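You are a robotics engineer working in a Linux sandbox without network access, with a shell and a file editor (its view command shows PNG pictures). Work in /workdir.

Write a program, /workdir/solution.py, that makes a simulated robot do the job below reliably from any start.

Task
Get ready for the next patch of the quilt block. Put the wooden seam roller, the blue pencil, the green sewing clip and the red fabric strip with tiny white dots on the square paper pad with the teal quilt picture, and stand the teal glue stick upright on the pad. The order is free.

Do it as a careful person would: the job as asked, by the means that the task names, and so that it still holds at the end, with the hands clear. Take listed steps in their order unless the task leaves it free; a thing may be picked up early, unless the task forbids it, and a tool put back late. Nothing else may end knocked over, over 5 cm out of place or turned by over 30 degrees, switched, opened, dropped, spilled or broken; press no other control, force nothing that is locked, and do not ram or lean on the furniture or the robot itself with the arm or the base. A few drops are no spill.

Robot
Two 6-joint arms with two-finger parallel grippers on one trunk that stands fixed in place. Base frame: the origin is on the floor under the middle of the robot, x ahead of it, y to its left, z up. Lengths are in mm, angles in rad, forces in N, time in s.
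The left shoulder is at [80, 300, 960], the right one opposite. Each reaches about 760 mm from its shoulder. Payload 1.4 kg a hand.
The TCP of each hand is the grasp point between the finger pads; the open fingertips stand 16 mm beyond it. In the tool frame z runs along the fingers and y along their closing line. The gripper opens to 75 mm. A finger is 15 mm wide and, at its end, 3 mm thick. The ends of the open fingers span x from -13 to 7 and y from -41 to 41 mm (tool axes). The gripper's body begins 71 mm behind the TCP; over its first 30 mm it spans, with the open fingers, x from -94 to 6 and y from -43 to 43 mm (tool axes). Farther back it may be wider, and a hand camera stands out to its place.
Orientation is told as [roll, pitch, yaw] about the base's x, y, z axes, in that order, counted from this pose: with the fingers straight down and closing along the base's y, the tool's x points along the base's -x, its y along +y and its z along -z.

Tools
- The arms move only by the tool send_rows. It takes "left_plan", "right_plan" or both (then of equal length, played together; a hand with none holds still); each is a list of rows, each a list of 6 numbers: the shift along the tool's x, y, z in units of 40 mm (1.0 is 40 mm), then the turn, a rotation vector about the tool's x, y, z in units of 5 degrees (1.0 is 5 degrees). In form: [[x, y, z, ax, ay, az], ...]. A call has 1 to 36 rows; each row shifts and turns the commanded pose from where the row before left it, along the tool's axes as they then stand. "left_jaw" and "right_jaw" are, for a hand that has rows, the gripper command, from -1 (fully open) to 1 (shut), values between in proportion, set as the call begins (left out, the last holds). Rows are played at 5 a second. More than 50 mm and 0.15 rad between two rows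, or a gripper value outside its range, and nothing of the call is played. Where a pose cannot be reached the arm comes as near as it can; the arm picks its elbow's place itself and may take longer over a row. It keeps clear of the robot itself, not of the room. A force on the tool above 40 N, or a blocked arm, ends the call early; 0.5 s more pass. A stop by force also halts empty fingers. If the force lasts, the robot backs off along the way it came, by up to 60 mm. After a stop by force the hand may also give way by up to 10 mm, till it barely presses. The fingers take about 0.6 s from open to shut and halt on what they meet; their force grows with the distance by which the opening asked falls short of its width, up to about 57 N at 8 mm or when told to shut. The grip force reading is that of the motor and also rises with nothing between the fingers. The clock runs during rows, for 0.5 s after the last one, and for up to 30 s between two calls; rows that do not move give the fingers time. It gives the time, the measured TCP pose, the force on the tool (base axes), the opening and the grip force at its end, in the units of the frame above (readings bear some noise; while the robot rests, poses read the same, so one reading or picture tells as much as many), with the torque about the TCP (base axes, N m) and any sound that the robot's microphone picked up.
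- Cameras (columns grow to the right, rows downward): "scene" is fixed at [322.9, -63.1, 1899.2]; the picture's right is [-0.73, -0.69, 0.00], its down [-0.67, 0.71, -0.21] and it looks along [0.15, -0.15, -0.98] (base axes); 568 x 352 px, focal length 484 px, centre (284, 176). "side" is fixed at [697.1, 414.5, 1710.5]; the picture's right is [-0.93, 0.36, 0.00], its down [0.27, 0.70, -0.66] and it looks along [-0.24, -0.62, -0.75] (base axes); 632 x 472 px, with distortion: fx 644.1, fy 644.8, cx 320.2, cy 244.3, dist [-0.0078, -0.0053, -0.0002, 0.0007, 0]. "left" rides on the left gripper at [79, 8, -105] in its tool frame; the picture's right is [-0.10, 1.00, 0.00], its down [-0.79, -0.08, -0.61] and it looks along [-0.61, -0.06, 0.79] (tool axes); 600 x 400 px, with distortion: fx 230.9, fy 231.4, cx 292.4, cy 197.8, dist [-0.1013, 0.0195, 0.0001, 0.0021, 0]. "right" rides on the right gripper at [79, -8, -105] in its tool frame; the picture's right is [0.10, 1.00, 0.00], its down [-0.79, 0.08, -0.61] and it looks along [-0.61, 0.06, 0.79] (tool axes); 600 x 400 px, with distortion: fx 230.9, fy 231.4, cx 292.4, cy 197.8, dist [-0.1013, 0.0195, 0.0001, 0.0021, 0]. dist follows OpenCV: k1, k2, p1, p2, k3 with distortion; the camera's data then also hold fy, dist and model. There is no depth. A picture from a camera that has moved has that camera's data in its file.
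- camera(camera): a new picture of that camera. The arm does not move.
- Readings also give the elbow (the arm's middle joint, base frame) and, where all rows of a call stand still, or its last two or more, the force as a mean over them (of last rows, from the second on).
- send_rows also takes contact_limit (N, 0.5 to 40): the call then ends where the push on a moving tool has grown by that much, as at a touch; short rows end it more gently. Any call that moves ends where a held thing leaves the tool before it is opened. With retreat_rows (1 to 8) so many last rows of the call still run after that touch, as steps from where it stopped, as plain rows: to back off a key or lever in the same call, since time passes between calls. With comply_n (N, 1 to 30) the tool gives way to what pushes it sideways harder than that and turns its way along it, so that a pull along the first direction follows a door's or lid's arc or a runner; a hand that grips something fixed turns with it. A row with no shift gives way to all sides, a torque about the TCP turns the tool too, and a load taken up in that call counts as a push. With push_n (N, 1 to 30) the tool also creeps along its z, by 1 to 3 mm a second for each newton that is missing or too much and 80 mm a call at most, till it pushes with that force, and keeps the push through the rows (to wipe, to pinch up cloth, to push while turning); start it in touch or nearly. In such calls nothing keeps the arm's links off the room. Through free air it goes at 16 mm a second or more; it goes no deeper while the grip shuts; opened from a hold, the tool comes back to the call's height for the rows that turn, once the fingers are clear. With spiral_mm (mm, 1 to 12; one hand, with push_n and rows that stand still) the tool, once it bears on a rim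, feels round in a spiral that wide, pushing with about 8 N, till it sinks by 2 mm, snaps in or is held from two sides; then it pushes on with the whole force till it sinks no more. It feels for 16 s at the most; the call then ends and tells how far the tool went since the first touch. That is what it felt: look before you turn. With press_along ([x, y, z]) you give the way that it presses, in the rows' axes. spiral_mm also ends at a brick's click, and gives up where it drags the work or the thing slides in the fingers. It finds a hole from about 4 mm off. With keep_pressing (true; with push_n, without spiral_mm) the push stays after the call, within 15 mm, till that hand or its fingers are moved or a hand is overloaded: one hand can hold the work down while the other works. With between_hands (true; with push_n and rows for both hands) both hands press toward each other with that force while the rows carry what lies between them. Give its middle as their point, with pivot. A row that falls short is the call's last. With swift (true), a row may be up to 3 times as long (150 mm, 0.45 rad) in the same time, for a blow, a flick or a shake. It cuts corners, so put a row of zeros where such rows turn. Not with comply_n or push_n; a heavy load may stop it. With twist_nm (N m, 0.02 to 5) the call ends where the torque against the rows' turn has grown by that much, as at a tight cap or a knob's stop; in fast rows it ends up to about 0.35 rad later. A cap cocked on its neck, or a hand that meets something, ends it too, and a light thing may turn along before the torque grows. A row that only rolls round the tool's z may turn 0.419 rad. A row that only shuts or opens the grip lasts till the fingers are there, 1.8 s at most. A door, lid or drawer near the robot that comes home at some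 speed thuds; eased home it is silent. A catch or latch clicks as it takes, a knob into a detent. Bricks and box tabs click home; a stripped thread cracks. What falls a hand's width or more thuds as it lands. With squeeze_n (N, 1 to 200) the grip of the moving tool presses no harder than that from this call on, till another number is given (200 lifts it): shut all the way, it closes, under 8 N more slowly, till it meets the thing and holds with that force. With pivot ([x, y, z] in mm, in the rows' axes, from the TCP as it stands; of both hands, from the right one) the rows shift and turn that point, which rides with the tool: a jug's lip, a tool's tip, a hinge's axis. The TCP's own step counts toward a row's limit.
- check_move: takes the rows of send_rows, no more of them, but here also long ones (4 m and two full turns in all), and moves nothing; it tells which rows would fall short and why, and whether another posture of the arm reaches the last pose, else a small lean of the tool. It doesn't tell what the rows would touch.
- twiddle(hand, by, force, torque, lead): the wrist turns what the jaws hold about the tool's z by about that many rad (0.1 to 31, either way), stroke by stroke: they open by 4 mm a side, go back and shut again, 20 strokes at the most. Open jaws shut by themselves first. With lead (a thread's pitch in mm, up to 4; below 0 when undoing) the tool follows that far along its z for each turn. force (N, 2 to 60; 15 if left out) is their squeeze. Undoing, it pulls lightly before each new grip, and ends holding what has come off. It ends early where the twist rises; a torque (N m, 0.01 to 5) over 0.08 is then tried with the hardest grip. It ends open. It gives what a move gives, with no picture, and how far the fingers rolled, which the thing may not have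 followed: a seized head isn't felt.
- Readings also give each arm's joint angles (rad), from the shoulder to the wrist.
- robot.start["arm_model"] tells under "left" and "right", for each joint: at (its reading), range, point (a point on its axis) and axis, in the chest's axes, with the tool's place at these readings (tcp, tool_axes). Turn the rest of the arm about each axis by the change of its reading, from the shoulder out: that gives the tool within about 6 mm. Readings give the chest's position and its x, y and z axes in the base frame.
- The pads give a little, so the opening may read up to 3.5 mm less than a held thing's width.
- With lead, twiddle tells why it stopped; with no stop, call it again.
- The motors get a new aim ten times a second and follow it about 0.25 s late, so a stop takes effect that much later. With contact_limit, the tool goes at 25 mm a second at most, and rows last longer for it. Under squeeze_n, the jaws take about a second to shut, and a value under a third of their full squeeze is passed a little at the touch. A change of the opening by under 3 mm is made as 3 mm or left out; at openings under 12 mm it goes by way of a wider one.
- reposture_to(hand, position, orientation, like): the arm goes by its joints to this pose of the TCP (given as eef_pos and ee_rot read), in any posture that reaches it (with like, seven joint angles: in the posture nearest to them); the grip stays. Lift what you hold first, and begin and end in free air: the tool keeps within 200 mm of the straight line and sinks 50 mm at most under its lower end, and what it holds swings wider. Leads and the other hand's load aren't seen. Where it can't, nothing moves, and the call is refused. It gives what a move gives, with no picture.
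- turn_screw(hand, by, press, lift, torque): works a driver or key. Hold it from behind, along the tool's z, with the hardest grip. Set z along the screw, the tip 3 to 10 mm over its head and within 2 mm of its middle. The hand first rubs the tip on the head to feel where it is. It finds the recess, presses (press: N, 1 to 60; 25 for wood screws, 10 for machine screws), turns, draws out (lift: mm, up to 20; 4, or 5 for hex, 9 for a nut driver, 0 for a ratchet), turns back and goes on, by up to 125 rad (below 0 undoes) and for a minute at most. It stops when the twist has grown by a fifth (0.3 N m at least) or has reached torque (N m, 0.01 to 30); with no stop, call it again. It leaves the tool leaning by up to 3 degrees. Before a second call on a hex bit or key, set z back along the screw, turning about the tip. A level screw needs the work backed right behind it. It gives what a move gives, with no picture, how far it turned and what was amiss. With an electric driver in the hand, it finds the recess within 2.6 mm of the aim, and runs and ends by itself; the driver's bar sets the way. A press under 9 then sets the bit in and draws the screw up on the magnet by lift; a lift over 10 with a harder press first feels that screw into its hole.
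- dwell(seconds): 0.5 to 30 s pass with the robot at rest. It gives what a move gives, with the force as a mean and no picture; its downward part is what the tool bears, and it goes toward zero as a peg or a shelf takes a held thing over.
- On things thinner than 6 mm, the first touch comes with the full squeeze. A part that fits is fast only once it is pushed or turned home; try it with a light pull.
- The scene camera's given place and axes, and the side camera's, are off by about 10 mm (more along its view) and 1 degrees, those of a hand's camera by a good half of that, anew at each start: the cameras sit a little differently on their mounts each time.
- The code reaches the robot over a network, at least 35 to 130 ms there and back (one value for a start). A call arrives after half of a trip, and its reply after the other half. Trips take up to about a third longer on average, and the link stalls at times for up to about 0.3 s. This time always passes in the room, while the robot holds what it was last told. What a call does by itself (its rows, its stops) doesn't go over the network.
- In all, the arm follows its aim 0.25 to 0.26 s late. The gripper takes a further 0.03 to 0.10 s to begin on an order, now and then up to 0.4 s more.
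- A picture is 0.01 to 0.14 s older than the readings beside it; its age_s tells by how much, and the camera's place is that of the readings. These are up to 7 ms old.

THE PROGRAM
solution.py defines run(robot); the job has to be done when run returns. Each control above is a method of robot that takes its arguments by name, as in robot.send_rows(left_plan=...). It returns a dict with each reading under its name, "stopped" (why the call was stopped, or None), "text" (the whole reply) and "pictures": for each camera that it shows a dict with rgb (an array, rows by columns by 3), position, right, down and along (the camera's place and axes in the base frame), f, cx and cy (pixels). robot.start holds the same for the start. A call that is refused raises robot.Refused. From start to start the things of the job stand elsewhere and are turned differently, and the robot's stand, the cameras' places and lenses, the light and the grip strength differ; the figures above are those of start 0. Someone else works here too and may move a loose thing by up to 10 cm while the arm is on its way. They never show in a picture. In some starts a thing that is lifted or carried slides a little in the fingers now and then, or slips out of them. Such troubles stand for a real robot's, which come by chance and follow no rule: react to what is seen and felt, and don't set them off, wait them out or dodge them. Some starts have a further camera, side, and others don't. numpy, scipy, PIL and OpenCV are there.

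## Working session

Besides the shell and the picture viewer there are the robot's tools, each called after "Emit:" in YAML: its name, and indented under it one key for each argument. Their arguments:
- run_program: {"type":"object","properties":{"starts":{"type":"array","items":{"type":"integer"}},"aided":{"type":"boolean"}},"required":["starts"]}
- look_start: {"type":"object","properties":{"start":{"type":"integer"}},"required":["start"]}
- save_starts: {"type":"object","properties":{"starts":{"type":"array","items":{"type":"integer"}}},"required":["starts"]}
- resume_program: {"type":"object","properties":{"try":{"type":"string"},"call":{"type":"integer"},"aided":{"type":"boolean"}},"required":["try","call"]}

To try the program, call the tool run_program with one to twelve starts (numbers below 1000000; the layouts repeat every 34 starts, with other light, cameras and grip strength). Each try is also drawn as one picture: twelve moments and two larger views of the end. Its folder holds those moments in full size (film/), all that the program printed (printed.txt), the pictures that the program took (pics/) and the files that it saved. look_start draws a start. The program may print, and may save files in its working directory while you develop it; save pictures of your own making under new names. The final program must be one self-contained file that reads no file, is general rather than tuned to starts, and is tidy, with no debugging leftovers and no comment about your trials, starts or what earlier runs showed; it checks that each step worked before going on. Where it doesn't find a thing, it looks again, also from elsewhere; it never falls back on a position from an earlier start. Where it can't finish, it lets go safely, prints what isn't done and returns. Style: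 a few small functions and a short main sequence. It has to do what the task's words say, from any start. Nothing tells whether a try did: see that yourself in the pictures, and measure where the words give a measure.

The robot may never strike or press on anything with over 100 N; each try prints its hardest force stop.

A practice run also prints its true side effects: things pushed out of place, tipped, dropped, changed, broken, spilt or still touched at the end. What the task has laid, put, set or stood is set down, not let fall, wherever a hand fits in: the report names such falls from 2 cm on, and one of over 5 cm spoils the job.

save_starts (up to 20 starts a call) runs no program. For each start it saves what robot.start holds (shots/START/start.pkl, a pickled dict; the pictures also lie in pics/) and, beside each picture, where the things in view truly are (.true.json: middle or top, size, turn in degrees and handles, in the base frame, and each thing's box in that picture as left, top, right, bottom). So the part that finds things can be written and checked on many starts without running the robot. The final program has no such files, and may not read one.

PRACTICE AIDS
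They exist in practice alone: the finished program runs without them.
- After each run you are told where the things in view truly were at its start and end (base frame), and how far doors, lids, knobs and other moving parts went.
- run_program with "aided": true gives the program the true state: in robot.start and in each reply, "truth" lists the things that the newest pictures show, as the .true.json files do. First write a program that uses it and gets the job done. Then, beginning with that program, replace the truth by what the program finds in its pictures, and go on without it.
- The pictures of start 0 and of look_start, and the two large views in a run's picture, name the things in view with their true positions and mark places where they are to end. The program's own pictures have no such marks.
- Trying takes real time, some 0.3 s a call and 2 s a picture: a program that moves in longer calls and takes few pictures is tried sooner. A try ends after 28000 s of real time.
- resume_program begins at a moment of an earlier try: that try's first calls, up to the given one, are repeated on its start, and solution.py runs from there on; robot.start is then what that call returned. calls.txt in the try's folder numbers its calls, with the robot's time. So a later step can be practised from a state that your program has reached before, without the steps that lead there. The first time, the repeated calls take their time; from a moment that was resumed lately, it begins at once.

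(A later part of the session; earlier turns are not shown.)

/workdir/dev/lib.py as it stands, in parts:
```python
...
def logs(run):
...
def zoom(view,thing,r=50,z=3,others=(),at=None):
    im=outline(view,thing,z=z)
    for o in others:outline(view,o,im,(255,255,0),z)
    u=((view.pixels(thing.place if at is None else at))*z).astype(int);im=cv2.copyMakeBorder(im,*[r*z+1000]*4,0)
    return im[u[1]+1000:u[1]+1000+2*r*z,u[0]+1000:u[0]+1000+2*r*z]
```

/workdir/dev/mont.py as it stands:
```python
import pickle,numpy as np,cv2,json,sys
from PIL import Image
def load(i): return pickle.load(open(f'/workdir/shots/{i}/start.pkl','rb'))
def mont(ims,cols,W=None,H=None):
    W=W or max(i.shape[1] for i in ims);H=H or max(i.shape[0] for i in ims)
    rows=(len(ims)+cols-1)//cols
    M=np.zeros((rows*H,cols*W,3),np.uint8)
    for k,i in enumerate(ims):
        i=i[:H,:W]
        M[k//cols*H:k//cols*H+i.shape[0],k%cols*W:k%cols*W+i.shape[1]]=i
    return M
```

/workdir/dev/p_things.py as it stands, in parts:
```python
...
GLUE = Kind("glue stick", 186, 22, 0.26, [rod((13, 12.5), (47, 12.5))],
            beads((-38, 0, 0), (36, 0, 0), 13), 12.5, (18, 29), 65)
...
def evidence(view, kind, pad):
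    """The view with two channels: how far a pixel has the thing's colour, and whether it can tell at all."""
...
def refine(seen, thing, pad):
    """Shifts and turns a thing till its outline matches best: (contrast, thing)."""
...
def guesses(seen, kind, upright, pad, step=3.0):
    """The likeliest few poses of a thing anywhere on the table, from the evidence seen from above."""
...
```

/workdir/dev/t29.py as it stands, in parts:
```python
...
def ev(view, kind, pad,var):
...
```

Emit:
run_program:
  starts: [35,53,68,75,78]
  aided: true

```text
start 35: the program ran to its end; ended at 382 s after 178 calls; force stops 0; side effects: sewing clip was let fall 3 cm into its place; picture: runs/018_start35/film.png
truly, at the start (base frame, mm): dotted fabric strip middle [539.0, 74.0, 902.0], its own corners [[490.0, 98.0, 900.0], [496.0, 62.0, 900.0], [588.0, 52.0, 900.0], [582.0, 89.0, 900.0]], 100% lying open; foundation paper pad middle [434.0, 230.0, 903.0], turned -163.0 degrees; seam roller middle [483.0, 490.0, 911.0], turned -71.0 degrees; pencil middle [406.0, -46.0, 904.0], turned -107.0 degrees; sewing clip middle [519.0, 3.0, 904.0], turned -75.0 degrees; glue stick middle [610.0, 220.0, 942.0], turned -90.0 degrees; seam roller wheel middle [503.0, 432.0, 915.0], turned to 9.5 degrees (shut 0.0, open 360.0); glue stick cap middle [610.0, 220.0, 982.0], turned -90.0 degrees; green clip jaw middle [519.0, 2.0, 908.0], turned to -0.0 degrees (shut 0.0, open 36.0); wound bobbin middle [628.0, -423.0, 912.0], turned -90.0 degrees; spare bobbin middle [628.0, -387.0, 912.0], turned -90.0 degrees
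truly, at the end (base frame, mm): dotted fabric strip middle [451.0, 288.0, 911.0], its own corners [[399.0, 281.0, 907.0], [422.0, 257.0, 907.0], [500.0, 289.0, 907.0], [482.0, 319.0, 907.0]], 96% lying open; foundation paper pad middle [437.0, 225.0, 903.0], turned -163.0 degrees; seam roller middle [460.0, 181.0, 918.0], turned 33.0 degrees; pencil middle [378.0, 221.0, 911.0], turned -86.0 degrees; sewing clip middle [424.0, 210.0, 911.0], turned -43.0 degrees; glue stick middle [453.0, 229.0, 947.0], turned -18.0 degrees; glue stick cap middle [453.0, 229.0, 987.0], turned -21.0 degrees; iron cord middle [619.0, 715.0, 921.0]; green clip jaw middle [425.0, 209.0, 915.0], turned to -0.0 degrees (shut 0.0, open 36.0); wound bobbin middle [628.0, -423.0, 912.0], turned -90.0 degrees
truly, parts that move: seam roller wheel turns from 0 (shut) to 360 (open) degrees: 9.5 at the start, 9.2 to 9.8 on the way, 9.8 at the end; green clip jaw turns from 0 (shut) to 36 (open) degrees: -0 at the start, -0 to 0.2 on the way, -0 at the end; iron heat dial turns from 0 (shut) to 210 (open) degrees: 0 at the start, 0 to 0 on the way, 0 at the end; sewing machine power switch turns from -14 (shut) to 14 (open) degrees: 14 at the start, 14 to 14 on the way, 14 at the end; stitch length dial turns from -60 (shut) to 60 (open) degrees: -60 at the start, -60 to -60 on the way, -60 at the end; speed slider slides from 0 (shut) to 40 (open) mm: 0 at the start, 0 to 0 on the way, 0 at the end; iron steam button slides from 0 (shut) to 4 (open) mm: -0 at the start, -0 to -0 on the way, -0 at the end; thread tension dial turns from -90 (shut) to 90 (open) degrees: -0 at the start, -0 to -0 on the way, -0 at the end
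All five things are on the pad.
sim 382 s, real 306 s

start 53: the program ran to its end; ended at 594 s after 277 calls; force stops 0; side effects: clip tipped; picture: runs/018_start53/film.png
truly, at the start (base frame, mm): dotted fabric strip middle [539.0, 74.0, 902.0], its own corners [[490.0, 98.0, 900.0], [496.0, 62.0, 900.0], [588.0, 52.0, 900.0], [582.0, 89.0, 900.0]], 100% lying open; foundation paper pad middle [422.0, 229.0, 903.0], turned -170.0 degrees; seam roller middle [400.0, 474.0, 911.0], turned -140.0 degrees; pencil middle [356.0, -95.0, 904.0], turned 38.0 degrees; sewing clip middle [440.0, 33.0, 904.0], turned 67.0 degrees; glue stick middle [610.0, 220.0, 942.0], turned -90.0 degrees; seam roller wheel middle [352.0, 434.0, 915.0], turned to 9.5 degrees (shut 0.0, open 360.0); glue stick cap middle [610.0, 220.0, 982.0], turned -90.0 degrees; green clip jaw middle [440.0, 34.0, 908.0], turned to -0.0 degrees (shut 0.0, open 36.0); wound bobbin middle [628.0, -423.0, 912.0], turned -90.0 degrees; spare bobbin middle [628.0, -387.0, 912.0], turned -90.0 degrees; spare bobbin middle [668.0, -423.0, 912.0], turned -90.0 degrees
truly, at the end (base frame, mm): dotted fabric strip middle [418.0, 167.0, 914.0], its own corners [[368.0, 171.0, 907.0], [384.0, 145.0, 907.0], [467.0, 169.0, 920.0], [451.0, 186.0, 913.0]], 74% lying open; foundation paper pad middle [424.0, 226.0, 903.0], turned -170.0 degrees; seam roller middle [438.0, 273.0, 918.0], turned -137.0 degrees; pencil middle [353.0, 226.0, 911.0], turned -85.0 degrees; sewing clip middle [490.0, 222.0, 913.0], turned -130.0 degrees; glue stick middle [455.0, 228.0, 947.0], turned -34.0 degrees; seam roller wheel middle [392.0, 232.0, 922.0], turned to 22.4 degrees (shut 0.0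, open 360.0); glue stick cap middle [455.0, 228.0, 987.0], turned -31.0 degrees; iron cord middle [619.0, 715.0, 921.0]; wound bobbin middle [628.0, -423.0, 912.0], turned -90.0 degrees
truly, parts that move: seam roller wheel turns from 0 (shut) to 360 (open) degrees: 9.5 at the start, 8.6 to 23.1 on the way, 22.4 at the end; green clip jaw turns from 0 (shut) to 36 (open) degrees: -0 at the start, -0 to 7.5 on the way, -0 at the end; iron heat dial turns from 0 (shut) to 210 (open) degrees: 0 at the start, 0 to 0 on the way, 0 at the end; speed slider slides from 0 (shut) to 40 (open) mm: 0 at the start, 0 to 0 on the way, 0 at the end; stitch length dial turns from -60 (shut) to 60 (open) degrees: -60 at the start, -60 to -60 on the way, -60 at the end; iron steam button slides from 0 (shut) to 4 (open) mm: -0 at the start, -0 to -0 on the way, -0 at the end; thread tension dial turns from -90 (shut) to 90 (open) degrees: -0 at the start, -0 to -0 on the way, -0 at the end; presser foot lever turns from 0 (shut) to 50 (open) degrees: 49.4 at the start, 49.4 to 49.4 on the way, 49.4 at the end
All five things are on the pad.
sim 594 s, real 451 s

start 68: the program ran to its end; ended at 425 s after 199 calls; force stops 0; side effects: none; picture: runs/018_start68/film.png
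truly, at the start (base frame, mm): dotted fabric strip middle [589.0, -276.0, 902.0], its own corners [[540.0, -252.0, 900.0], [546.0, -288.0, 900.0], [638.0, -298.0, 900.0], [632.0, -261.0, 900.0]], 100% lying open; foundation paper pad middle [520.0, -120.0, 903.0], turned -90.0 degrees; seam roller middle [481.0, 56.0, 911.0], turned -124.0 degrees; pencil middle [487.0, -352.0, 904.0], turned -109.0 degrees; sewing clip middle [382.0, -239.0, 904.0], turned 166.0 degrees; glue stick middle [660.0, -130.0, 942.0], turned -90.0 degrees; green clip jaw middle [381.0, -239.0, 908.0], turned to -0.0 degrees (shut 0.0, open 36.0); seam roller wheel middle [446.0, 5.0, 915.0], turned to 9.5 degrees (shut 0.0, open 360.0); iron cord middle [669.0, 365.0, 921.0]; glue stick cap middle [660.0, -130.0, 982.0], turned -90.0 degrees; pale dotted fabric strip middle [733.0, -267.0, 903.0], its own corners [[680.0, -233.0, 903.0], [678.0, -270.0, 903.0], [787.0, -298.0, 903.0], [788.0, -261.0, 903.0]], 100% lying open; pale flowered fabric strip middle [735.0, -271.0, 904.0], its own corners [[678.0, -244.0, 904.0], [681.0, -281.0, 903.0], [792.0, -295.0, 903.0], [789.0, -258.0, 903.0]], 100% lying open; dark striped fabric strip middle [733.0, -351.0, 903.0], its own corners [[666.0, -317.0, 903.0], [665.0, -354.0, 903.0], [800.0, -382.0, 904.0], [801.0, -345.0, 904.0]], 100% lying open; plain fabric strip middle [736.0, -275.0, 905.0], its own corners [[678.0, -251.0, 907.0], [682.0, -286.0, 903.0], [794.0, -298.0, 903.0], [790.0, -261.0, 904.0]], 100% lying open; dark leafy fabric strip middle [734.0, -356.0, 905.0], its own corners [[668.0, -321.0, 904.0], [666.0, -357.0, 903.0], [800.0, -388.0, 903.0], [802.0, -352.0, 905.0]], 100% lying open; seam allowance ruler middle [723.0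, -445.0, 904.0], turned -4.0 degrees
truly, at the end (base frame, mm): dotted fabric strip middle [553.0, -71.0, 911.0], its own corners [[509.0, -95.0, 907.0], [544.0, -106.0, 908.0], [598.0, -56.0, 916.0], [568.0, -71.0, 908.0]], 80% lying open; foundation paper pad middle [519.0, -120.0, 903.0], turned -90.0 degrees; seam roller middle [469.0, -113.0, 918.0], turned -89.0 degrees; pencil middle [522.0, -203.0, 911.0], turned 180.0 degrees; sewing clip middle [525.0, -165.0, 911.0], turned 165.0 degrees; glue stick middle [561.0, -131.0, 947.0], turned -75.0 degrees
truly, parts that move: green clip jaw turns from 0 (shut) to 36 (open) degrees: -0 at the start, -0 to -0 on the way, -0 at the end; seam roller wheel turns from 0 (shut) to 360 (open) degrees: 9.5 at the start, 9.4 to 9.6 on the way, 9.6 at the end; iron heat dial turns from 0 (shut) to 210 (open) degrees: 0 at the start, 0 to 0 on the way, 0 at the end; thread tension dial turns from -90 (shut) to 90 (open) degrees: -0 at the start, -0 to -0 on the way, -0 at the end; bobbin cover slides from 0 (shut) to 45 (open) mm: 0 at the start, 0 to 0 on the way, 0 at the end; presser foot lever turns from 0 (shut) to 50 (open) degrees: 49.4 at the start, 49.4 to 49.4 on the way, 49.4 at the end; iron steam button slides from 0 (shut) to 4 (open) mm: -0 at the start, -0 to -0 on the way, -0 at the end
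All five things are on the pad.
sim 424 s, real 353 s

start 75: the program ran to its end; ended at 571 s after 266 calls; force stops 0; side effects: none; picture: runs/018_start75/film.png
truly, at the start (base frame, mm): dotted fabric strip middle [539.0, -26.0, 902.0], its own corners [[490.0, -2.0, 900.0], [496.0, -38.0, 900.0], [588.0, -48.0, 900.0], [582.0, -11.0, 900.0]], 100% lying open; foundation paper pad middle [460.0, 117.0, 903.0], turned -13.0 degrees; seam roller middle [476.0, 324.0, 911.0], turned -130.0 degrees; pencil middle [509.0, -227.0, 904.0], turned -144.0 degrees; sewing clip middle [340.0, -87.0, 904.0], turned 159.0 degrees; glue stick middle [610.0, 120.0, 942.0], turned -90.0 degrees; seam roller wheel middle [436.0, 277.0, 915.0], turned to 9.5 degrees (shut 0.0, open 360.0); glue stick cap middle [610.0, 120.0, 982.0], turned -90.0 degrees; green clip jaw middle [339.0, -87.0, 908.0], turned to -0.0 degrees (shut 0.0, open 36.0); spare bobbin middle [628.0, -487.0, 912.0], turned -90.0 degrees; wound bobbin middle [628.0, -523.0, 912.0], turned -90.0 degrees; wound bobbin middle [668.0, -487.0, 912.0], turned -90.0 degrees
truly, at the end (base frame, mm): dotted fabric strip middle [480.0, 80.0, 913.0], its own corners [[427.0, 73.0, 907.0], [454.0, 46.0, 907.0], [530.0, 91.0, 915.0], [511.0, 107.0, 910.0]], 78% lying open; foundation paper pad middle [463.0, 125.0, 903.0], turned -14.0 degrees; seam roller middle [409.0, 134.0, 918.0], turned 87.0 degrees; pencil middle [455.0, 123.0, 911.0], turned -113.0 degrees; sewing clip middle [513.0, 176.0, 911.0], turned 135.0 degrees; glue stick middle [504.0, 133.0, 947.0], turned -120.0 degrees; iron cord middle [619.0, 615.0, 921.0]; wound bobbin middle [628.0, -523.0, 912.0], turned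 -90.0 degrees; spare bobbin middle [628.0, -487.0, 912.0], turned -90.0 degrees; seam roller wheel middle [413.0, 196.0, 922.0], turned to 45.4 degrees (shut 0.0, open 360.0)
truly, parts that move: seam roller wheel turns from 0 (shut) to 360 (open) degrees: 9.5 at the start, 9.3 to 45.4 on the way, 45.4 at the end; green clip jaw turns from 0 (shut) to 36 (open) degrees: -0 at the start, -0 to -0 on the way, -0 at the end; iron heat dial turns from 0 (shut) to 210 (open) degrees: 0 at the start, 0 to 0 on the way, 0 at the end; sewing machine power switch turns from -14 (shut) to 14 (open) degrees: 14 at the start, 14 to 14 on the way, 14 at the end; speed slider slides from 0 (shut) to 40 (open) mm: 0 at the start, 0 to 0 on the way, 0 at the end; thread tension dial turns from -90 (shut) to 90 (open) degrees: -0 at the start, -0 to -0 on the way, -0 at the end; presser foot lever turns from 0 (shut) to 50 (open) degrees: 49.4 at the start, 49.4 to 49.4 on the way, 49.4 at the end; bobbin cover slides from 0 (shut) to 45 (open) mm: 0 at the start, 0 to 0 on the way, 0 at the end
All five things are on the pad.
sim 571 s, real 437 s

start 78: the program ran to its end; ended at 427 s after 204 calls; force stops 0; side effects: glue stick tipped; picture: runs/018_start78/film.png
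truly, at the start (base frame, mm): dotted fabric strip middle [589.0, 24.0, 902.0], its own corners [[540.0, 48.0, 900.0], [546.0, 12.0, 900.0], [638.0, 2.0, 900.0], [632.0, 39.0, 900.0]], 100% lying open; foundation paper pad middle [455.0, 188.0, 903.0], turned 81.0 degrees; seam roller middle [543.0, 427.0, 911.0], turned 25.0 degrees; pencil middle [427.0, -14.0, 904.0], turned -33.0 degrees; sewing clip middle [477.0, -106.0, 904.0], turned -96.0 degrees; glue stick middle [660.0, 170.0, 942.0], turned -90.0 degrees; green clip jaw middle [477.0, -107.0, 908.0], turned to -0.0 degrees (shut 0.0, open 36.0); seam roller wheel middle [599.0, 453.0, 915.0], turned to 9.5 degrees (shut 0.0, open 360.0); glue stick cap middle [660.0, 170.0, 982.0], turned -90.0 degrees; spare bobbin middle [678.0, -437.0, 912.0], turned -90.0 degrees; wound bobbin middle [678.0, -473.0, 912.0], turned -90.0 degrees; wound bobbin middle [718.0, -437.0, 912.0], turned -90.0 degrees; bobbin tray middle [720.0, -455.0, 908.0], turned -90.0 degrees; seam allowance ruler middle [723.0, -145.0, 904.0], turned -4.0 degrees; spare bobbin middle [718.0, -473.0, 912.0], turned -90.0 degrees
truly, at the end (base frame, mm): dotted fabric strip middle [432.0, 194.0, 909.0], its own corners [[381.0, 212.0, 907.0], [390.0, 178.0, 907.0], [481.0, 176.0, 907.0], [472.0, 212.0, 907.0]], 100% lying open; foundation paper pad middle [455.0, 191.0, 903.0], turned 82.0 degrees; seam roller middle [453.0, 147.0, 918.0], turned -8.0 degrees; pencil middle [471.0, 246.0, 911.0], turned -23.0 degrees; sewing clip middle [404.0, 248.0, 911.0], turned -61.0 degrees; glue stick middle [534.0, 186.0, 919.0], turned -97.0 degrees; green clip jaw middle [404.0, 247.0, 915.0], turned to -0.0 degrees (shut 0.0, open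 36.0)
truly, parts that move: green clip jaw turns from 0 (shut) to 36 (open) degrees: -0 at the start, -0 to 0.1 on the way, -0 at the end; seam roller wheel turns from 0 (shut) to 360 (open) degrees: 9.5 at the start, 8.3 to 13.3 on the way, 13.2 at the end; iron heat dial turns from 0 (shut) to 210 (open) degrees: 0 at the start, 0 to 0 on the way, 0 at the end; sewing machine power switch turns from -14 (shut) to 14 (open) degrees: 14 at the start, 14 to 14 on the way, 14 at the end; speed slider slides from 0 (shut) to 40 (open) mm: 0 at the start, 0 to 0 on the way, 0 at the end; iron steam button slides from 0 (shut) to 4 (open) mm: -0 at the start, -0 to -0 on the way, -0 at the end; iron spray button slides from 0 (shut) to 4 (open) mm: -0 at the start, -0 to -0 on the way, -0 at the end; thread tension dial turns from -90 (shut) to 90 (open) degrees: -0 at the start, -0 to -0 on the way, -0 at the end
All five things are on the pad.
sim 427 s, real 347 s
```

```bash
cd /workdir/runs; sed -n '/PLAN glue/,$p' 018_start78/dbg.txt | cut -c1-200; sed -n '/PLAN sewing/,/PLAN pencil/p' 018_start53/dbg.txt | cut -c1-170; cd ../dev; export OMP_NUM_THREADS=1 OPENBLAS_NUM_THREADS=1; cat > t39.py <<'E'
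from lib import *
import glob
L=logs('018_start78');ims=[];ev=[]
for i,l in enumerate(L):
    if l['tag']=='find' and l['kind']=='glue stick' and l['true'][2].get('tilt',0)>60:
        at=np.r_[l['true'][0],920];e=evidence(l['view'],GLUE,l['pad'])
        ims.append(zoom(l['view'],l['got'],r=70,z=3,at=at));v=replace(l['view'],rgb=np.dstack([e.rgb[...,0],e.rgb[...,0],e.rgb[...,1]])*255)
        ev.append(zoom(v,l['got'],r=70,z=3,at=at))
        print(i,[(round(s,2),t.xy.round(),t.upright) for up in (0,1) for s,t in [refine(e,g,l['pad']) for g in guesses(e,GLUE,bool(up),l['pad'])]])
cv2.imwrite('z.png',np.vstack([np.hstack(ims),np.hstack(ev)])[...,::-1])
E
python3 t39.py
```

```text
 384.0 PLAN glue stick left tilt 50 lean 0 skew -20 [658. 180.] -> [512.1 204.8] -9 m24
 393.6   find#26 hand stick: [657. 179.]    0 up c0.91 m-124 err [ 3.2 -0.5] -0
 396.1   find#27 hand stick: [656. 179.]    0 up c0.91 m-123 err [ 3.2 -1.5] -0
 403.1   pick w 22.4 58.2 [-0.1  0.   0.5]
 413.4 DROPPED glue stick at 0.49 [580.5 192.  995.6] w 0.0
 413.4   dropped TRUE [531.6 199.2] -97 {'tilt': 90, 'foot_top_z': [906.0, 932.0]} INHAND [ -54.6   -3.8 -115.1]
 420.4   find#29 hand stick: NONE true (array([531.6, 199.2]), np.float64(-97.0), 919.0, 90) <<<<
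 426.7   find#-1 scene stick: [476. 198.]    0 up c0.75 m58 err [  8.5 -55. ] -0 <<<<
 426.7   find#-1 scene stick: [476. 198.]    0 up c0.75 m58 err [  8.5 -55. ] -0 <<<<
 240.3 PLAN sewing clip left tilt 10 lean -9 skew 0 [439.7  42.1] -> [488.8 214.4] 85 m19
 251.0   find#11 hand clip: [440.6  41.7]   67 c0.90 m-118 err [-0.5 -1.6] -1
 254.9   find#12 hand clip: [440.1  43. ]   67 c0.91 m-117 err [ 0.6 -0.6] -1
 261.0   touch err [0.2 0.5 5.3] lag [-1.3 -1.4 14.7] level -9.3 w 31.8
 263.0   pick w 10.7 56.0 [1.4 0.  4.7]
 272.0 DROPPED sewing clip at 0.40 [464.2 105.2 963.6] w 0.0
 272.0   dropped TRUE [527.2  70.1] 89 {'tilt': 90, 'foot_top_z': [900.0, 912.0]} INHAND [ -9.1 -68.8 -37.1]
 279.3   find#14 hand clip: [525.7  69.4]   70 c0.78 m-107 err [-0.7  1.4] -19
 286.1 PLAN sewing clip left tilt 30 lean 9 skew 8 [522.9  70.4] -> [481.2 231.3] -140 m17
 297.7   find#16 hand clip: [524.7  69.3]  -97 c0.65 m-108 err [-0.8  2.4] -6
 302.6   find#17 hand clip: [523.7  70.3]  -90 c0.75 m-107 err [0.2 3.4] 1
 307.7   touch err [0.8 0.3 5.8] lag [-0.6  1.2  6.3] level 8.2 w 32.6
 309.7   pick w 9.6 55.9 [ 3.2 -0.   4.5]
 325.0   carried True w 9.6 over [-2.4 -1.6 34.3]
 325.0   carried TRUE [483.4 231.9] -136 {'tilt': 96, 'foot_top_z': [943.0, 956.0]} INHAND [ 4.9 -1.1  4.1]
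 332.0   touch err [ 1.3  0.2 -1. ] lag [-0.7 -3.   9. ] level 7.5 w 9.6
 340.2   find#19 hand clip: [486.7 229.4]   44 c0.58 m12 err [4.1 3.7] -8
 345.4   find#-1 scene clip: NONE true (array([486.4, 234.9]), np.float64(231.0), 913.0, 90) <<<<
 345.4 PLAN pencil left tilt 10 lean -9 skew 0 [356.7 -85.3] -> [408.5 305. ] 10 m6
29 [(0.17, array([ 729., -468.]), False), (0.27, array([ 700., -411.]), False), (0.14, array([ 694., -461.]), False), (0.26, array([ 658., -356.]), False), (0.0, array([662., 277.]), True), (0.0, array([737., 226.]), True), (0.0, array([677.,  70.]), True), (0.0, array([737.,   7.]), True)]
```

View /workdir/dev/z.png

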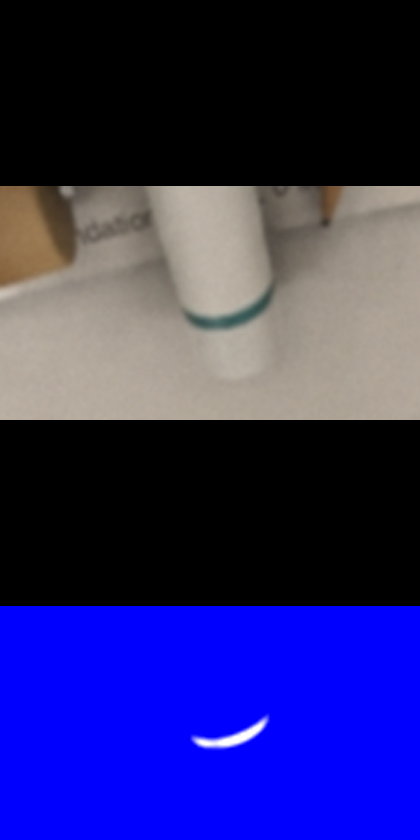

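```bash
cd /workdir/dev; cat build.sh; wc -l p_*.py; cat p_main.py
```

```text
cd /workdir/dev; python3 - "$@" <<'P'
import sys
parts='p_head.py p_view.py p_pad.py p_kin.py p_things.py p_arm.py p_plan.py p_main.py'.split()+sys.argv[1:]
open('../solution.py','w').write('\n\n\n'.join(open(p).read().strip('\n') for p in parts)+'\n')
P
python3 -m py_compile ../solution.py; wc -l ../solution.py
  260 p_arm.py
  183 p_arm0.py
   60 p_head.py
   43 p_kin.py
  225 p_main.py
  134 p_pad.py
  154 p_plan.py
  237 p_things.py
   37 p_view.py
 1333 total
# ---------------------------------------------------------------- the job

class Job:
    """The robot, and what is known of the table."""

    def __init__(self, robot):
        self.robot, self.random = robot, np.random.default_rng(0)
        self.arms = [Arm(robot, "left"), Arm(robot, "right")]
        self.ready = []                         # the arms whose errors are known
        self.camera = self.scene = self.pad = None
        self.things = dict.fromkeys(KINDS)
        self.missed = set()                     # the kinds of things that the fingers have shut beside

    def obstacles(self, *but):
        kinds = [thing.kind for thing in but]
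        return np.vstack([np.zeros((0, 4))] + [t.balls() for t in self.things.values() if t and t.kind not in kinds])

    def park(self, but=None):
        for arm in self.arms:
            if arm is not but:
                arm.park()

    def done(self, kind):
        thing = self.things[kind]
        return bool(thing) and thing.upright == (kind is GLUE) and thing.margin(self.pad) > -8


def find_pad(job):
    """Finds the pad with one of the fixed cameras. That camera is set right by the print, and serves from then on."""
    for camera in [name for name in ("scene", "side") if name in job.robot.start["pictures"]] * 3:
        job.park()
        view = photo(job.robot, camera)
        _, pad = match_cover(view, WORK_LOW, WORK_HIGH, rad(np.arange(0, 360, 6)))
        view, pad, share = fit_cover(view, pad, (15, rad(0.3)), (100, 1))
        if share > 0.4:
            job.camera, job.scene, job.pad = camera, view, pad
            return True
    return False


def pad_now(job):
    """Takes a new scene picture, and gives the pad as it lies there."""
    job.scene = replace(job.scene, rgb=photo(job.robot, job.camera).rgb)
    _, match = match_cover(job.scene, job.pad.middle - 130, job.pad.middle + 130, rad(np.arange(0, 360, 6)))
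    _, old, old_share = fit_cover(job.scene, job.pad, (0, 0), (10, 0.1))
    _, new, new_share = fit_cover(job.scene, match, (0, 0), (10, 0.1))
    return new if new_share > old_share + 0.1 else old


def follow_pad(job):
    """Keeps up with the pad, with the arms out of the way. Gives how far it has moved."""
    job.park()
    old, job.pad = job.pad, pad_now(job)
    return job.pad.apart(old)


def search(job, kind):
    """Looks for a thing with the hand cameras: where it last was, then all over the table."""
    last = job.things[kind]
    sweep = sorted(np.array(list(product((400.0, 560.0), np.arange(-450, 500, 150)))),
                   key=lambda spot: np.linalg.norm(spot - (last.xy if last else job.pad.middle)))
    for spot, count in [*([(last.xy, 3)] if last else []), *((spot, 1) for spot in sweep)]:
        arm = job.arms[0 if spot[1] > 0 else 1]
        job.park(but=arm)
        for pose in lookouts(arm, spot, count):
            arm.move(pose, step=40, opening=WIDE)
            thing = find(arm.look(), kind, last, job.pad)
            if thing:
                return thing
    return None


def measure_arms(job):
    """Calibrates each arm, again if the fit is poor or the pad has moved meanwhile; drops one that never fits."""
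    for arm in job.arms:
        for _ in range(3):
            fits = calibrate(arm, job.pad)
            if follow_pad(job) < 4 and fits:
                job.ready.append(arm)
                break
            arm.errors[:] = 0


def survey(job, doubtful):
    """Looks where the things are. Those in doubt that the scene camera does not show are searched for."""
    shifted = follow_pad(job) > 20
    for kind in KINDS:
        seen = find(job.scene, kind, job.things[kind], job.pad)
        if seen or shifted or kind in doubtful:
            job.things[kind] = seen or search(job, kind)
    job.park()


def overlook(arm, pose, thing):
    """Looks at a thing from travel height, with the hand turned as in a pose and far enough back to see all of it."""
    heading, pitch, _ = Rotation.from_matrix(pose[1] @ FINGERS_DOWN).as_euler("ZYX")
    places = at_height(pose[0][:2] - np.arange(30, 200, 15)[:, None] * unit(heading), TRAVEL)
    axes = tool_axes(np.full(len(places), heading), np.clip(-pitch, rad(12), rad(30)))
    places, axes = arm.pose_at(arm.nearest_joints(places, axes))
    top_rows = arm.camera.pixels((thing.balls()[:, :3] - places[:, None]) @ axes)[..., 1].min(1)
    best = np.minimum(top_rows, 45).argmax()
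    arm.rise()
    return arm.move((places[best], axes[best]), opening=thing.kind.opening)


def approach(job, move):
    """Comes down on a thing, looking on the way. Gives it as the fingers will turn it, or None if that fails."""
    arm, kind = move.arm, move.thing.kind
    thing = replace(move.thing, yaw=move.thing.yaw + move.skew)
    limit = grip_cost(job, move, thing) + 15
    job.park(but=arm)
    for near in False, True, True, True:
        pose = move.hold.tool_pose(thing)
        arrived = arm.hop(raised(pose, 80 if thing.upright else 45)) if near else overlook(arm, pose, thing)
        seen = arrived and find(arm.look(), kind, job.things[kind], job.pad)
        if not seen:
            return None
        job.things[kind] = seen
        turned = 0 if seen.upright else wrap(seen.yaw + move.skew - thing.yaw, 2 * np.pi if kind is GLUE else np.pi)
        before, thing = thing, replace(seen, yaw=thing.yaw + turned)
        if thing.upright != before.upright or grip_cost(job, move, thing) > limit:
            return None
        if near and np.linalg.norm(thing.xy - before.xy) < 16 and abs(turned) < rad(15):
            return thing
    return None


def pick(job, arm, thing, hold):
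    """Shuts the fingers on a thing. Gives the hold that came of it, or None if they missed."""
    pose, (least, most) = hold.tool_pose(thing), thing.kind.width
    if thing.upright:
        arm.move(raised(pose, 4), step=12)
        arm.settle(pose)
    elif thing.kind is STRIP:
        if STRIP not in job.missed:             # a pinch on its face creases it less than one from beyond its edges
            arm.grip(32)
        arm.touch_down(pose, 12)
    else:
        arm.touch_down(pose, 4)
    arm.grip(0)
    if not least <= arm.opening <= most:
        job.missed.add(thing.kind)
        return None
    place, axes = arm.pose
    return Hold((thing.place - place) @ axes * [1, 0, 1], hold.axes)


def holding(arm, kind):
    return arm.opening > 0.4 * kind.width[0]


def carry(arm, hold, goal, obstacles):
    """Takes the held thing over its goal, as low as clears what lies on the way."""
    start, end = arm.pose, hold.tool_pose(goal)
    load = np.r_[hand_balls(arm.opening), carried(goal.kind.balls, hold.origin, hold.axes)]
    for lift in range(22, 125, 5):
        stops = raised(start, lift + PAD_TOP - TABLE), raised(end, lift + PAD_TOP - goal.ground)
        balls = carried(load, *glide(arm.base, *stops, 20))
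        if min(gap(balls, obstacles).min(), (balls[..., 2] - balls[..., 3]).min() - PAD_TOP) > 15:
            break
    return all(arm.move(stop, step) and holding(arm, goal.kind) for stop, step in zip(stops, (8, 18)))


def deliver(job, arm, thing, hold, goal):
    """Sets the held thing down at its goal; or back, if the way is blocked or the pad has gone. Gives its new pose."""
    target, obstacles = goal, job.obstacles(thing)
    if not (carry(arm, hold, goal, obstacles) and pad_now(job).apart(job.pad) < 15) and holding(arm, thing.kind):
        target = thing
        carry(arm, hold, thing, obstacles)
    place, axes = arm.pose
    below = replace(target, xy=(place + axes @ hold.origin)[:2]).on(job.pad)
    target = target if np.linalg.norm(below.xy - target.xy) < 25 else below
    if holding(arm, thing.kind):
        arm.touch_down(hold.tool_pose(target), 4)
    return target


def transfer(job, move, thing):
    """Does a move from just over its thing, and looks at what came of it; False if the thing is out of sight."""
    arm, kind = move.arm, thing.kind
    hold = pick(job, arm, thing, move.hold)
    expected = deliver(job, arm, thing, hold, move.goal) if hold else thing
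    arm.grip(min(kind.opening, arm.opening + 28))
    pose = arm.pose
    arm.move(raised(pose, 55), step=10)
    overlook(arm, pose, expected)
    seen = find(arm.look(), kind, expected, job.pad)
    job.things[kind] = seen or expected
    return bool(seen)


def attempt(job, todo):
    """Tries to move the first thing to do; with a second plan if the hand camera shows it lying otherwise."""
    for _ in range(2):
        move = plan(job, [job.things[kind] for kind in todo])
        thing = move and approach(job, move)
        if thing:
            return transfer(job, move, thing)
    return False


def work(job):
    """Moves one thing after the other, till a look at all of them finds nothing left to try."""
    tries, doubtful = dict.fromkeys(KINDS, 7), KINDS
    while True:
        survey(job, doubtful)
        todo = [kind for kind in KINDS if job.things[kind] and tries[kind] and not job.done(kind)]
        if todo:
            tries[todo[0]] -= 1
            doubtful = () if attempt(job, todo) else (todo[0],)
        elif doubtful == KINDS:
            return
        else:
            doubtful = KINDS


def run(robot):
    job = Job(robot)
    if find_pad(job):
        measure_arms(job)
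    if job.ready:
        work(job)
    job.park()
    left = [kind.name for kind in KINDS if not job.done(kind)]
    print("Not on the pad: " + ", ".join(left) if left else "All five things are on the pad.")
```

```bash
cd /workdir/dev; cat p_head.py p_view.py p_things.py
```

```text
"""Put the seam roller, pencil, sewing clip, dotted strip and glue stick on the paper pad.

The pad's printed cover is the yardstick: it fixes the table frame for the scene camera, and each
arm measures its own joint errors and camera mount against it. Lengths are mm, angles rad.
"""
from dataclasses import dataclass, replace
from itertools import product
from operator import itemgetter

import cv2
import numpy as np
from scipy.optimize import least_squares
from scipy.spatial.transform import Rotation

TABLE, MAT_TOP, PAD_TOP = 900.0, 902.0, 906.7
PAD_HALF = np.array([92.0, 95.0])
UP = np.array([0.0, 0.0, 1.0])
rad = np.radians


# ---------------------------------------------------------------- geometry

def turn(axis, angle):
    """Rotation matrices about the x, y or z axis (0, 1, 2)."""
    angle = np.asarray(angle, float)
    i, j = (axis + 1) % 3, (axis + 2) % 3
    out = np.zeros(angle.shape + (3, 3))
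    out[..., axis, axis] = 1
    out[..., i, i] = out[..., j, j] = np.cos(angle)
    out[..., j, i] = np.sin(angle)
    out[..., i, j] = -np.sin(angle)
    return out


def spin(vector):
    return Rotation.from_rotvec(vector).as_matrix()


def rotvec(matrix):
    return Rotation.from_matrix(matrix).as_rotvec()


def wrap(angle, period=2 * np.pi):
    return (angle + period / 2) % period - period / 2


def unit(angle):
    return np.stack([np.cos(angle), np.sin(angle)], -1)


def at_height(xy, z):
    xy = np.asarray(xy, float)
    return np.concatenate([xy, np.broadcast_to(z, xy.shape[:-1])[..., None]], -1)


def grid(low, high, step):
    """Points of a rectangle as an image-shaped array: x along its columns, y along its rows."""
    return np.stack(np.meshgrid(np.arange(low[0], high[0], step), np.arange(low[1], high[1], step)), -1)


# ---------------------------------------------------------------- pictures

@dataclass
class View:
    """A picture with its lens, and the place and axes (columns) of its camera."""
    rgb: np.ndarray
    lens: np.ndarray
    dist: np.ndarray
    place: np.ndarray
    axes: np.ndarray

    @staticmethod
    def of(picture):
        f = picture["f"]
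        lens = np.array([[f, 0, picture["cx"]], [0, picture.get("fy", f), picture["cy"]], [0, 0, 1.0]])
        axes = spin(rotvec(np.array([picture["right"], picture["down"], picture["along"]], float).T))
        return View(np.asarray(picture["rgb"], np.float32), lens, np.array(picture.get("dist", [0] * 5), float),
                    np.array(picture["position"], float), axes)

    def nudged(self, change):
        return replace(self, place=self.place + change[:3], axes=spin(change[3:]) @ self.axes)

    def pixels(self, points):
        local = (points - self.place) @ self.axes
        x, y = (local[..., i] / np.maximum(local[..., 2], 1e-3) for i in (0, 1))
        k1, k2, p1, p2, k3 = self.dist
        r2 = np.minimum(x * x + y * y, 9)
        gain = 1 + r2 * (k1 + r2 * (k2 + r2 * k3))
        bent = np.stack([x * gain + 2 * p1 * x * y + p2 * (r2 + 2 * x * x),
                         y * gain + 2 * p2 * x * y + p1 * (r2 + 2 * y * y)], -1)
        return np.clip(bent * self.lens.diagonal()[:2] + self.lens[:2, 2], -1e4, 1e4)

    def colours(self, points):
        """Colours at an image-shaped array of points; black outside the picture."""
        return cv2.remap(self.rgb, self.pixels(points).astype(np.float32), None, cv2.INTER_LINEAR)


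# ---------------------------------------------------------------- the things

def rod(*stations):
    """Corner points of a round body along x, from (x, radius) pairs."""
    ring = unit(np.arange(12) * np.pi / 6)
    return np.array([[x, *(radius * spoke)] for x, radius in stations for spoke in ring])


def box(*spans):
    return np.array(list(product(*spans)), float)


def beads(start, end, radius):
    """Overlapping balls (x, y, z, radius) along a line."""
    count = int(np.ceil(np.linalg.norm(np.subtract(end, start)) / max(radius, 12))) + 1
    return np.c_[np.linspace(start, end, count), np.full(count, radius)]


def carried(balls, place, axes):
    """Balls given in a frame of their own, at one or many poses of that frame."""
    middles = place[..., None, :] + balls[:, :3] @ np.swapaxes(axes, -1, -2)
    return at_height(middles, balls[:, 3])


def gap(balls, others):
    """How far sets of balls keep beside or above other balls."""
    if not len(others):
        return np.full(balls.shape[:-2], np.inf)
    x, y, z, radius = (balls[..., i, None].astype(np.float32) for i in range(4))
    others = others.astype(np.float32)
    apart = np.maximum(np.hypot(x - others[:, 0], y - others[:, 1]), z - others[:, 2])
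    return (apart - radius - others[:, 3]).min((-1, -2))


@dataclass(eq=False)
class Kind:
    """A thing's looks and build. Its x runs along it, and its origin is where it is gripped."""
    name: str
    hue: float          # degrees, of its coloured parts
    hue_span: float
    saturation: float   # the least that counts in full
    parts: list         # corner points of its coloured parts
    balls: np.ndarray   # fill its whole body
    rest: float         # height of its origin when it lies
    width: tuple        # least and greatest reading of the opening when it is held
    opening: float      # of the fingers as they come down on it


STRIP = Kind("fabric strip", -3, 16, 0.30, [box((-46, 46), (-17, 17), (0, 1))],
             np.r_[beads((-40, -10, 0), (40, -10, 0), 9), beads((-40, 10, 0), (40, 10, 0), 9)], 0.5, (0.5, 9), 50)
CLIP = Kind("sewing clip", 135, 24, 0.16, [np.r_[box([-17], (-5, 5), (8, 10)), box((5, 16), (-5, 5), (-1, 2))]],
            beads((-11, 0, 0), (11, 0, 0), 7), 4, (5, 20), 32)
PENCIL = Kind("pencil", -137, 24, 0.09, [rod((-69, 3.8), (69, 3.8))],
              beads((-82, 0, 0), (82, 0, 0), 4), 4, (3, 11), 28)
ROLLER = Kind("seam roller", 32, 11, 0.22,
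              [rod((-72, 8), (-5, 13), (18, 9)), rod((-19, 15), (19, 15))[:, [1, 0, 2]] + [53, 0, 2]],
              np.r_[beads((-61, 0, 0), (25, 0, 0), 13), beads((53, -11, 2), (53, 11, 2), 15)], 12.5, (17, 31), 50)
GLUE = Kind("glue stick", 186, 22, 0.26, [rod((13, 12.5), (47, 12.5))],
            beads((-38, 0, 0), (36, 0, 0), 13), 12.5, (18, 29), 65)
KINDS = STRIP, CLIP, PENCIL, ROLLER, GLUE       # flat things first, so that little is carried over a high one
GLUE_FOOT = 50.0                                # from the glue stick's origin to its foot
CAP_SEAT = rod((13, 12.5))                      # the end of its cap that its white body hides


@dataclass
class Thing:
    """A thing at rest; with arrays for xy, yaw and ground it stands for many poses."""
    kind: Kind
    xy: np.ndarray
    yaw: float
    upright: bool = False
    ground: float = TABLE

    @property
    def place(self):
        return at_height(self.xy, self.ground + (GLUE_FOOT if self.upright else self.kind.rest))

    @property
    def axes(self):
        return turn(2, self.yaw) @ turn(1, -np.pi / 2 * self.upright)

    def points(self, own):
        return self.place[..., None, :] + own @ np.swapaxes(self.axes, -1, -2)

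    def parts(self):
        return [self.points(part) for part in self.kind.parts]

    def balls(self):
        return carried(self.kind.balls, self.place, self.axes)

    def margin(self, pad):
        """How far all of it lies inside the pad's outline."""
        balls = self.balls()
        return (pad.margin(balls[..., :2]) - balls[..., 3]).min(-1)

    def on(self, pad):
        return replace(self, ground=np.where(pad.margin(self.xy) > 0, PAD_TOP, MAT_TOP if self.upright else TABLE))

    def __getitem__(self, index):
        return replace(self, xy=self.xy[index], yaw=self.yaw[index])


# ---------------------------------------------------------------- finding things

WORK_LOW, WORK_HIGH = np.array([230.0, -650.0]), np.array([740.0, 680.0])
FAINT, SEEN, CLEAR = 0.33, 0.45, 0.65       # contrasts between a thing's outline and its surroundings


def ramp(value, low, high):
    return np.clip((value - low) / (high - low), 0, 1)


def print_mask(view, pad):
    """Where in a picture the pad's teal print is, with a little to spare."""
    spots = grid(-PAD_HALF - 4, PAD_HALF + 4, 1.0)
    teal = cv2.dilate(cover_tealness(spots), np.ones((7, 7), np.uint8)) > 0
    pixels = np.round(view.pixels(at_height(pad.outward(spots[teal]), PAD_TOP))).astype(int)
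    mask = np.zeros(view.rgb.shape[:2], np.uint8)
    column, row = pixels[((pixels >= 0) & (pixels < mask.shape[::-1])).all(1)].T
    mask[row, column] = 1
    return cv2.dilate(mask, np.ones((3, 3), np.uint8)) > 0


def evidence(view, kind, pad):
    """The view with two channels: how far a pixel has the thing's colour, and whether it can tell at all."""
    rgb = view.rgb.reshape(-1, 3)[::7]
    plain = rgb[rgb.min(1) > 0.65 * rgb.max(1)]
    white = np.median(plain[plain.sum(1) >= np.percentile(plain.sum(1), 60)], 0)
    r, g, b = cv2.split(cv2.GaussianBlur(view.rgb, (0, 0), 0.6) / white)
    value, chroma = np.maximum(np.maximum(r, g), b), (r - (g + b) / 2) + 0.866j * (g - b)
    saturation = abs(chroma) / (value + 0.1)
    off_hue = wrap(np.degrees(np.angle(chroma)) - kind.hue, 360)
    alike = ramp(abs(off_hue) / kind.hue_span, 1.2, 0.7) * ramp(saturation / kind.saturation, 0.4, 1)
    telling = 1.0 * ((value > 0.33) | (saturation > 0.12))
    if kind is GLUE:                            # the print is only a shade greener than the cap
        telling *= 1 - alike * print_mask(view, pad) * ramp(off_hue, -3, -6)
    return replace(view, rgb=np.dstack([alike * telling, telling]).astype(np.float32))


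def stencil(outlines, shape, rim, hidden=()):
    """Two sets of weights: for the mean inside some outlines, less what is hidden, and for that in a rim around."""
    inner = np.zeros(shape, np.uint8)
    for fill, group in (1, outlines), (0, hidden):
        for outline in group:
            cv2.fillConvexPoly(inner, cv2.convexHull(np.round(outline * 16).astype(np.int32)), fill, cv2.LINE_8, 4)
    outer = cv2.dilate(inner, np.ones((2 * rim + 1,) * 2, np.uint8)) - inner
    return np.float32([inner / max(inner.sum(), 1), outer / max(outer.sum(), 1)])


def contrast(seen, thing):
    """How well a thing's outline in this pose matches the evidence, up to 1."""
    depth = (thing.place - seen.place) @ seen.axes[:, 2]
    outlines = [seen.pixels(part) for part in thing.parts()]
    low, high = np.vstack(outlines).min(0), np.vstack(outlines).max(0)
    if depth < 50 or (high - low).max() > 500:
        return 0.0
    pixel = max(depth / seen.lens[0, 0], 0.5)
    zoom = pixel / 0.7                          # the window has about 0.7 mm to a pixel
    low, size = low - 12 / zoom, ((high - low) * zoom + 24).astype(int)
    window = cv2.warpAffine(seen.rgb, np.c_[np.eye(2), -low] * zoom, tuple(size))
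    from_foot = thing.kind is GLUE and (seen.place - thing.place) @ thing.axes[:, 0] < 0
    hidden = [(seen.pixels(thing.points(CAP_SEAT)) - low) * zoom] if from_foot else []
    weights = stencil([(outline - low) * zoom for outline in outlines], window.shape[:2], 10, hidden)
    (inside, inside_told), (around, around_told) = np.tensordot(weights, window, 2)
    return float(inside / max(inside_told, 0.45) - around / max(around_told, 0.1))


def refine(seen, thing, pad):
    """Shifts and turns a thing till its outline matches best: (contrast, thing)."""
    best = contrast(seen, thing), thing
    reach = max(abs(thing.kind.parts[0][:, 0]))
    for step in (8, 4, 2, 1):
        for _ in range(8):
            start = best[1]
            for angle in rad([0, 180, 90, 270]):
                tried = replace(best[1], xy=best[1].xy + step * unit(best[1].yaw + angle)).on(pad)
                best = max(best, (contrast(seen, tried), tried), key=itemgetter(0))
            for angle in () if thing.upright else (step / reach, -step / reach, np.pi):
                tried = replace(best[1], yaw=best[1].yaw + angle)
                best = max(best, (contrast(seen, tried), tried), key=itemgetter(0))
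            if best[1] is start:
                break
    return best


def guesses(seen, kind, upright, pad, step=3.0):
    """The likeliest few poses of a thing anywhere on the table, from the evidence seen from above."""
    spots, yaws = grid(WORK_LOW, WORK_HIGH, step), [0.0] if upright else rad(np.arange(0, 360, 10))
    models = [Thing(kind, np.zeros(2), yaw, upright).parts() for yaw in yaws]
    stencils = [stencil([part[:, :2] / step + 30 for part in parts], (61, 61), 3) for parts in models]
    top = seen.colours(at_height(spots, models[0][0][:, 2].mean()))
    top = top[..., 0] + 0.4 * (1 - top[..., 1])
    scores = np.array([cv2.filter2D(top, -1, inner - outer) for inner, outer in stencils])
    best = scores.max(0)
    for _ in range(4):
        peak = np.unravel_index(best.argmax(), best.shape)
        if best[peak] > 0.15:
            yield Thing(kind, spots[peak], yaws[scores[:, peak[0], peak[1]].argmax()], upright).on(pad)
        best[np.linalg.norm(spots - spots[peak], axis=-1) < 40] = 0


def dotted(view, strip, pad):
    """Tells the dotted strip from the darker, leafy one by its red against the plain table around it."""
    inner, around = (view.colours(strip.points(at_height(grid(-half, half, 1.5), 0))).reshape(-1, 3)
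                     for half in (np.array([40, 14]), np.array([60, 40])))
    red = inner[inner[:, 0] > 1.4 * inner[:, 1], 0]
    plain = around[(around.min(1) > 0.65 * around.max(1)) & (around.max(1) > 70), 0]
    bright = min(len(red), len(plain)) > 50 and np.median(red) > 0.73 * np.median(plain)
    return pad.margin(strip.xy) > 0 or (bright and strip.xy[0] < WORK_HIGH[0] - 45)


def right_way(view, glue):
    """A toppled glue stick, turned about its cap if the thin teal band near its foot shows on the other side."""
    def band(thing):
        rgb = view.colours(thing.points(at_height(grid((-48, -6), (-14, 7), 2.0), 11)))
        teal = (rgb[..., 2] - rgb[..., 0]) / (rgb.sum(-1) + 90)
        return np.median((teal[:, 3:-3] - np.maximum(teal[:, :-6], teal[:, 6:])).max(1))

    turned = replace(glue, xy=glue.xy + 60 * unit(glue.yaw), yaw=glue.yaw + np.pi)
    return turned if band(turned) > band(glue) + 0.015 else glue


def best_anywhere(view, seen, kind, pad):
    """The best match for a thing on the whole table, or None if no match is good enough."""
    found = [refine(seen, guess, pad) for up in {False, kind is GLUE} for guess in guesses(seen, kind, up, pad)]
    found = [(score + 0.1 * thing.upright, thing) for score, thing in found
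             if (score > FAINT and dotted(view, thing, pad) if kind is STRIP else score > CLEAR)]
    return max(found, key=itemgetter(0))[1] if found else None


def find(view, kind, last, pad):
    """A thing in a picture, near its last pose or else anywhere; None if it does not show."""
    seen = evidence(view, kind, pad)
    score, thing = refine(seen, last, pad) if last else (0, None)
    if score < (FAINT if kind is STRIP else SEEN) or np.linalg.norm(thing.xy - last.xy) > 25:
        thing = best_anywhere(view, seen, kind, pad)
    return right_way(view, thing).on(pad) if thing and kind is GLUE and not thing.upright else thing
```

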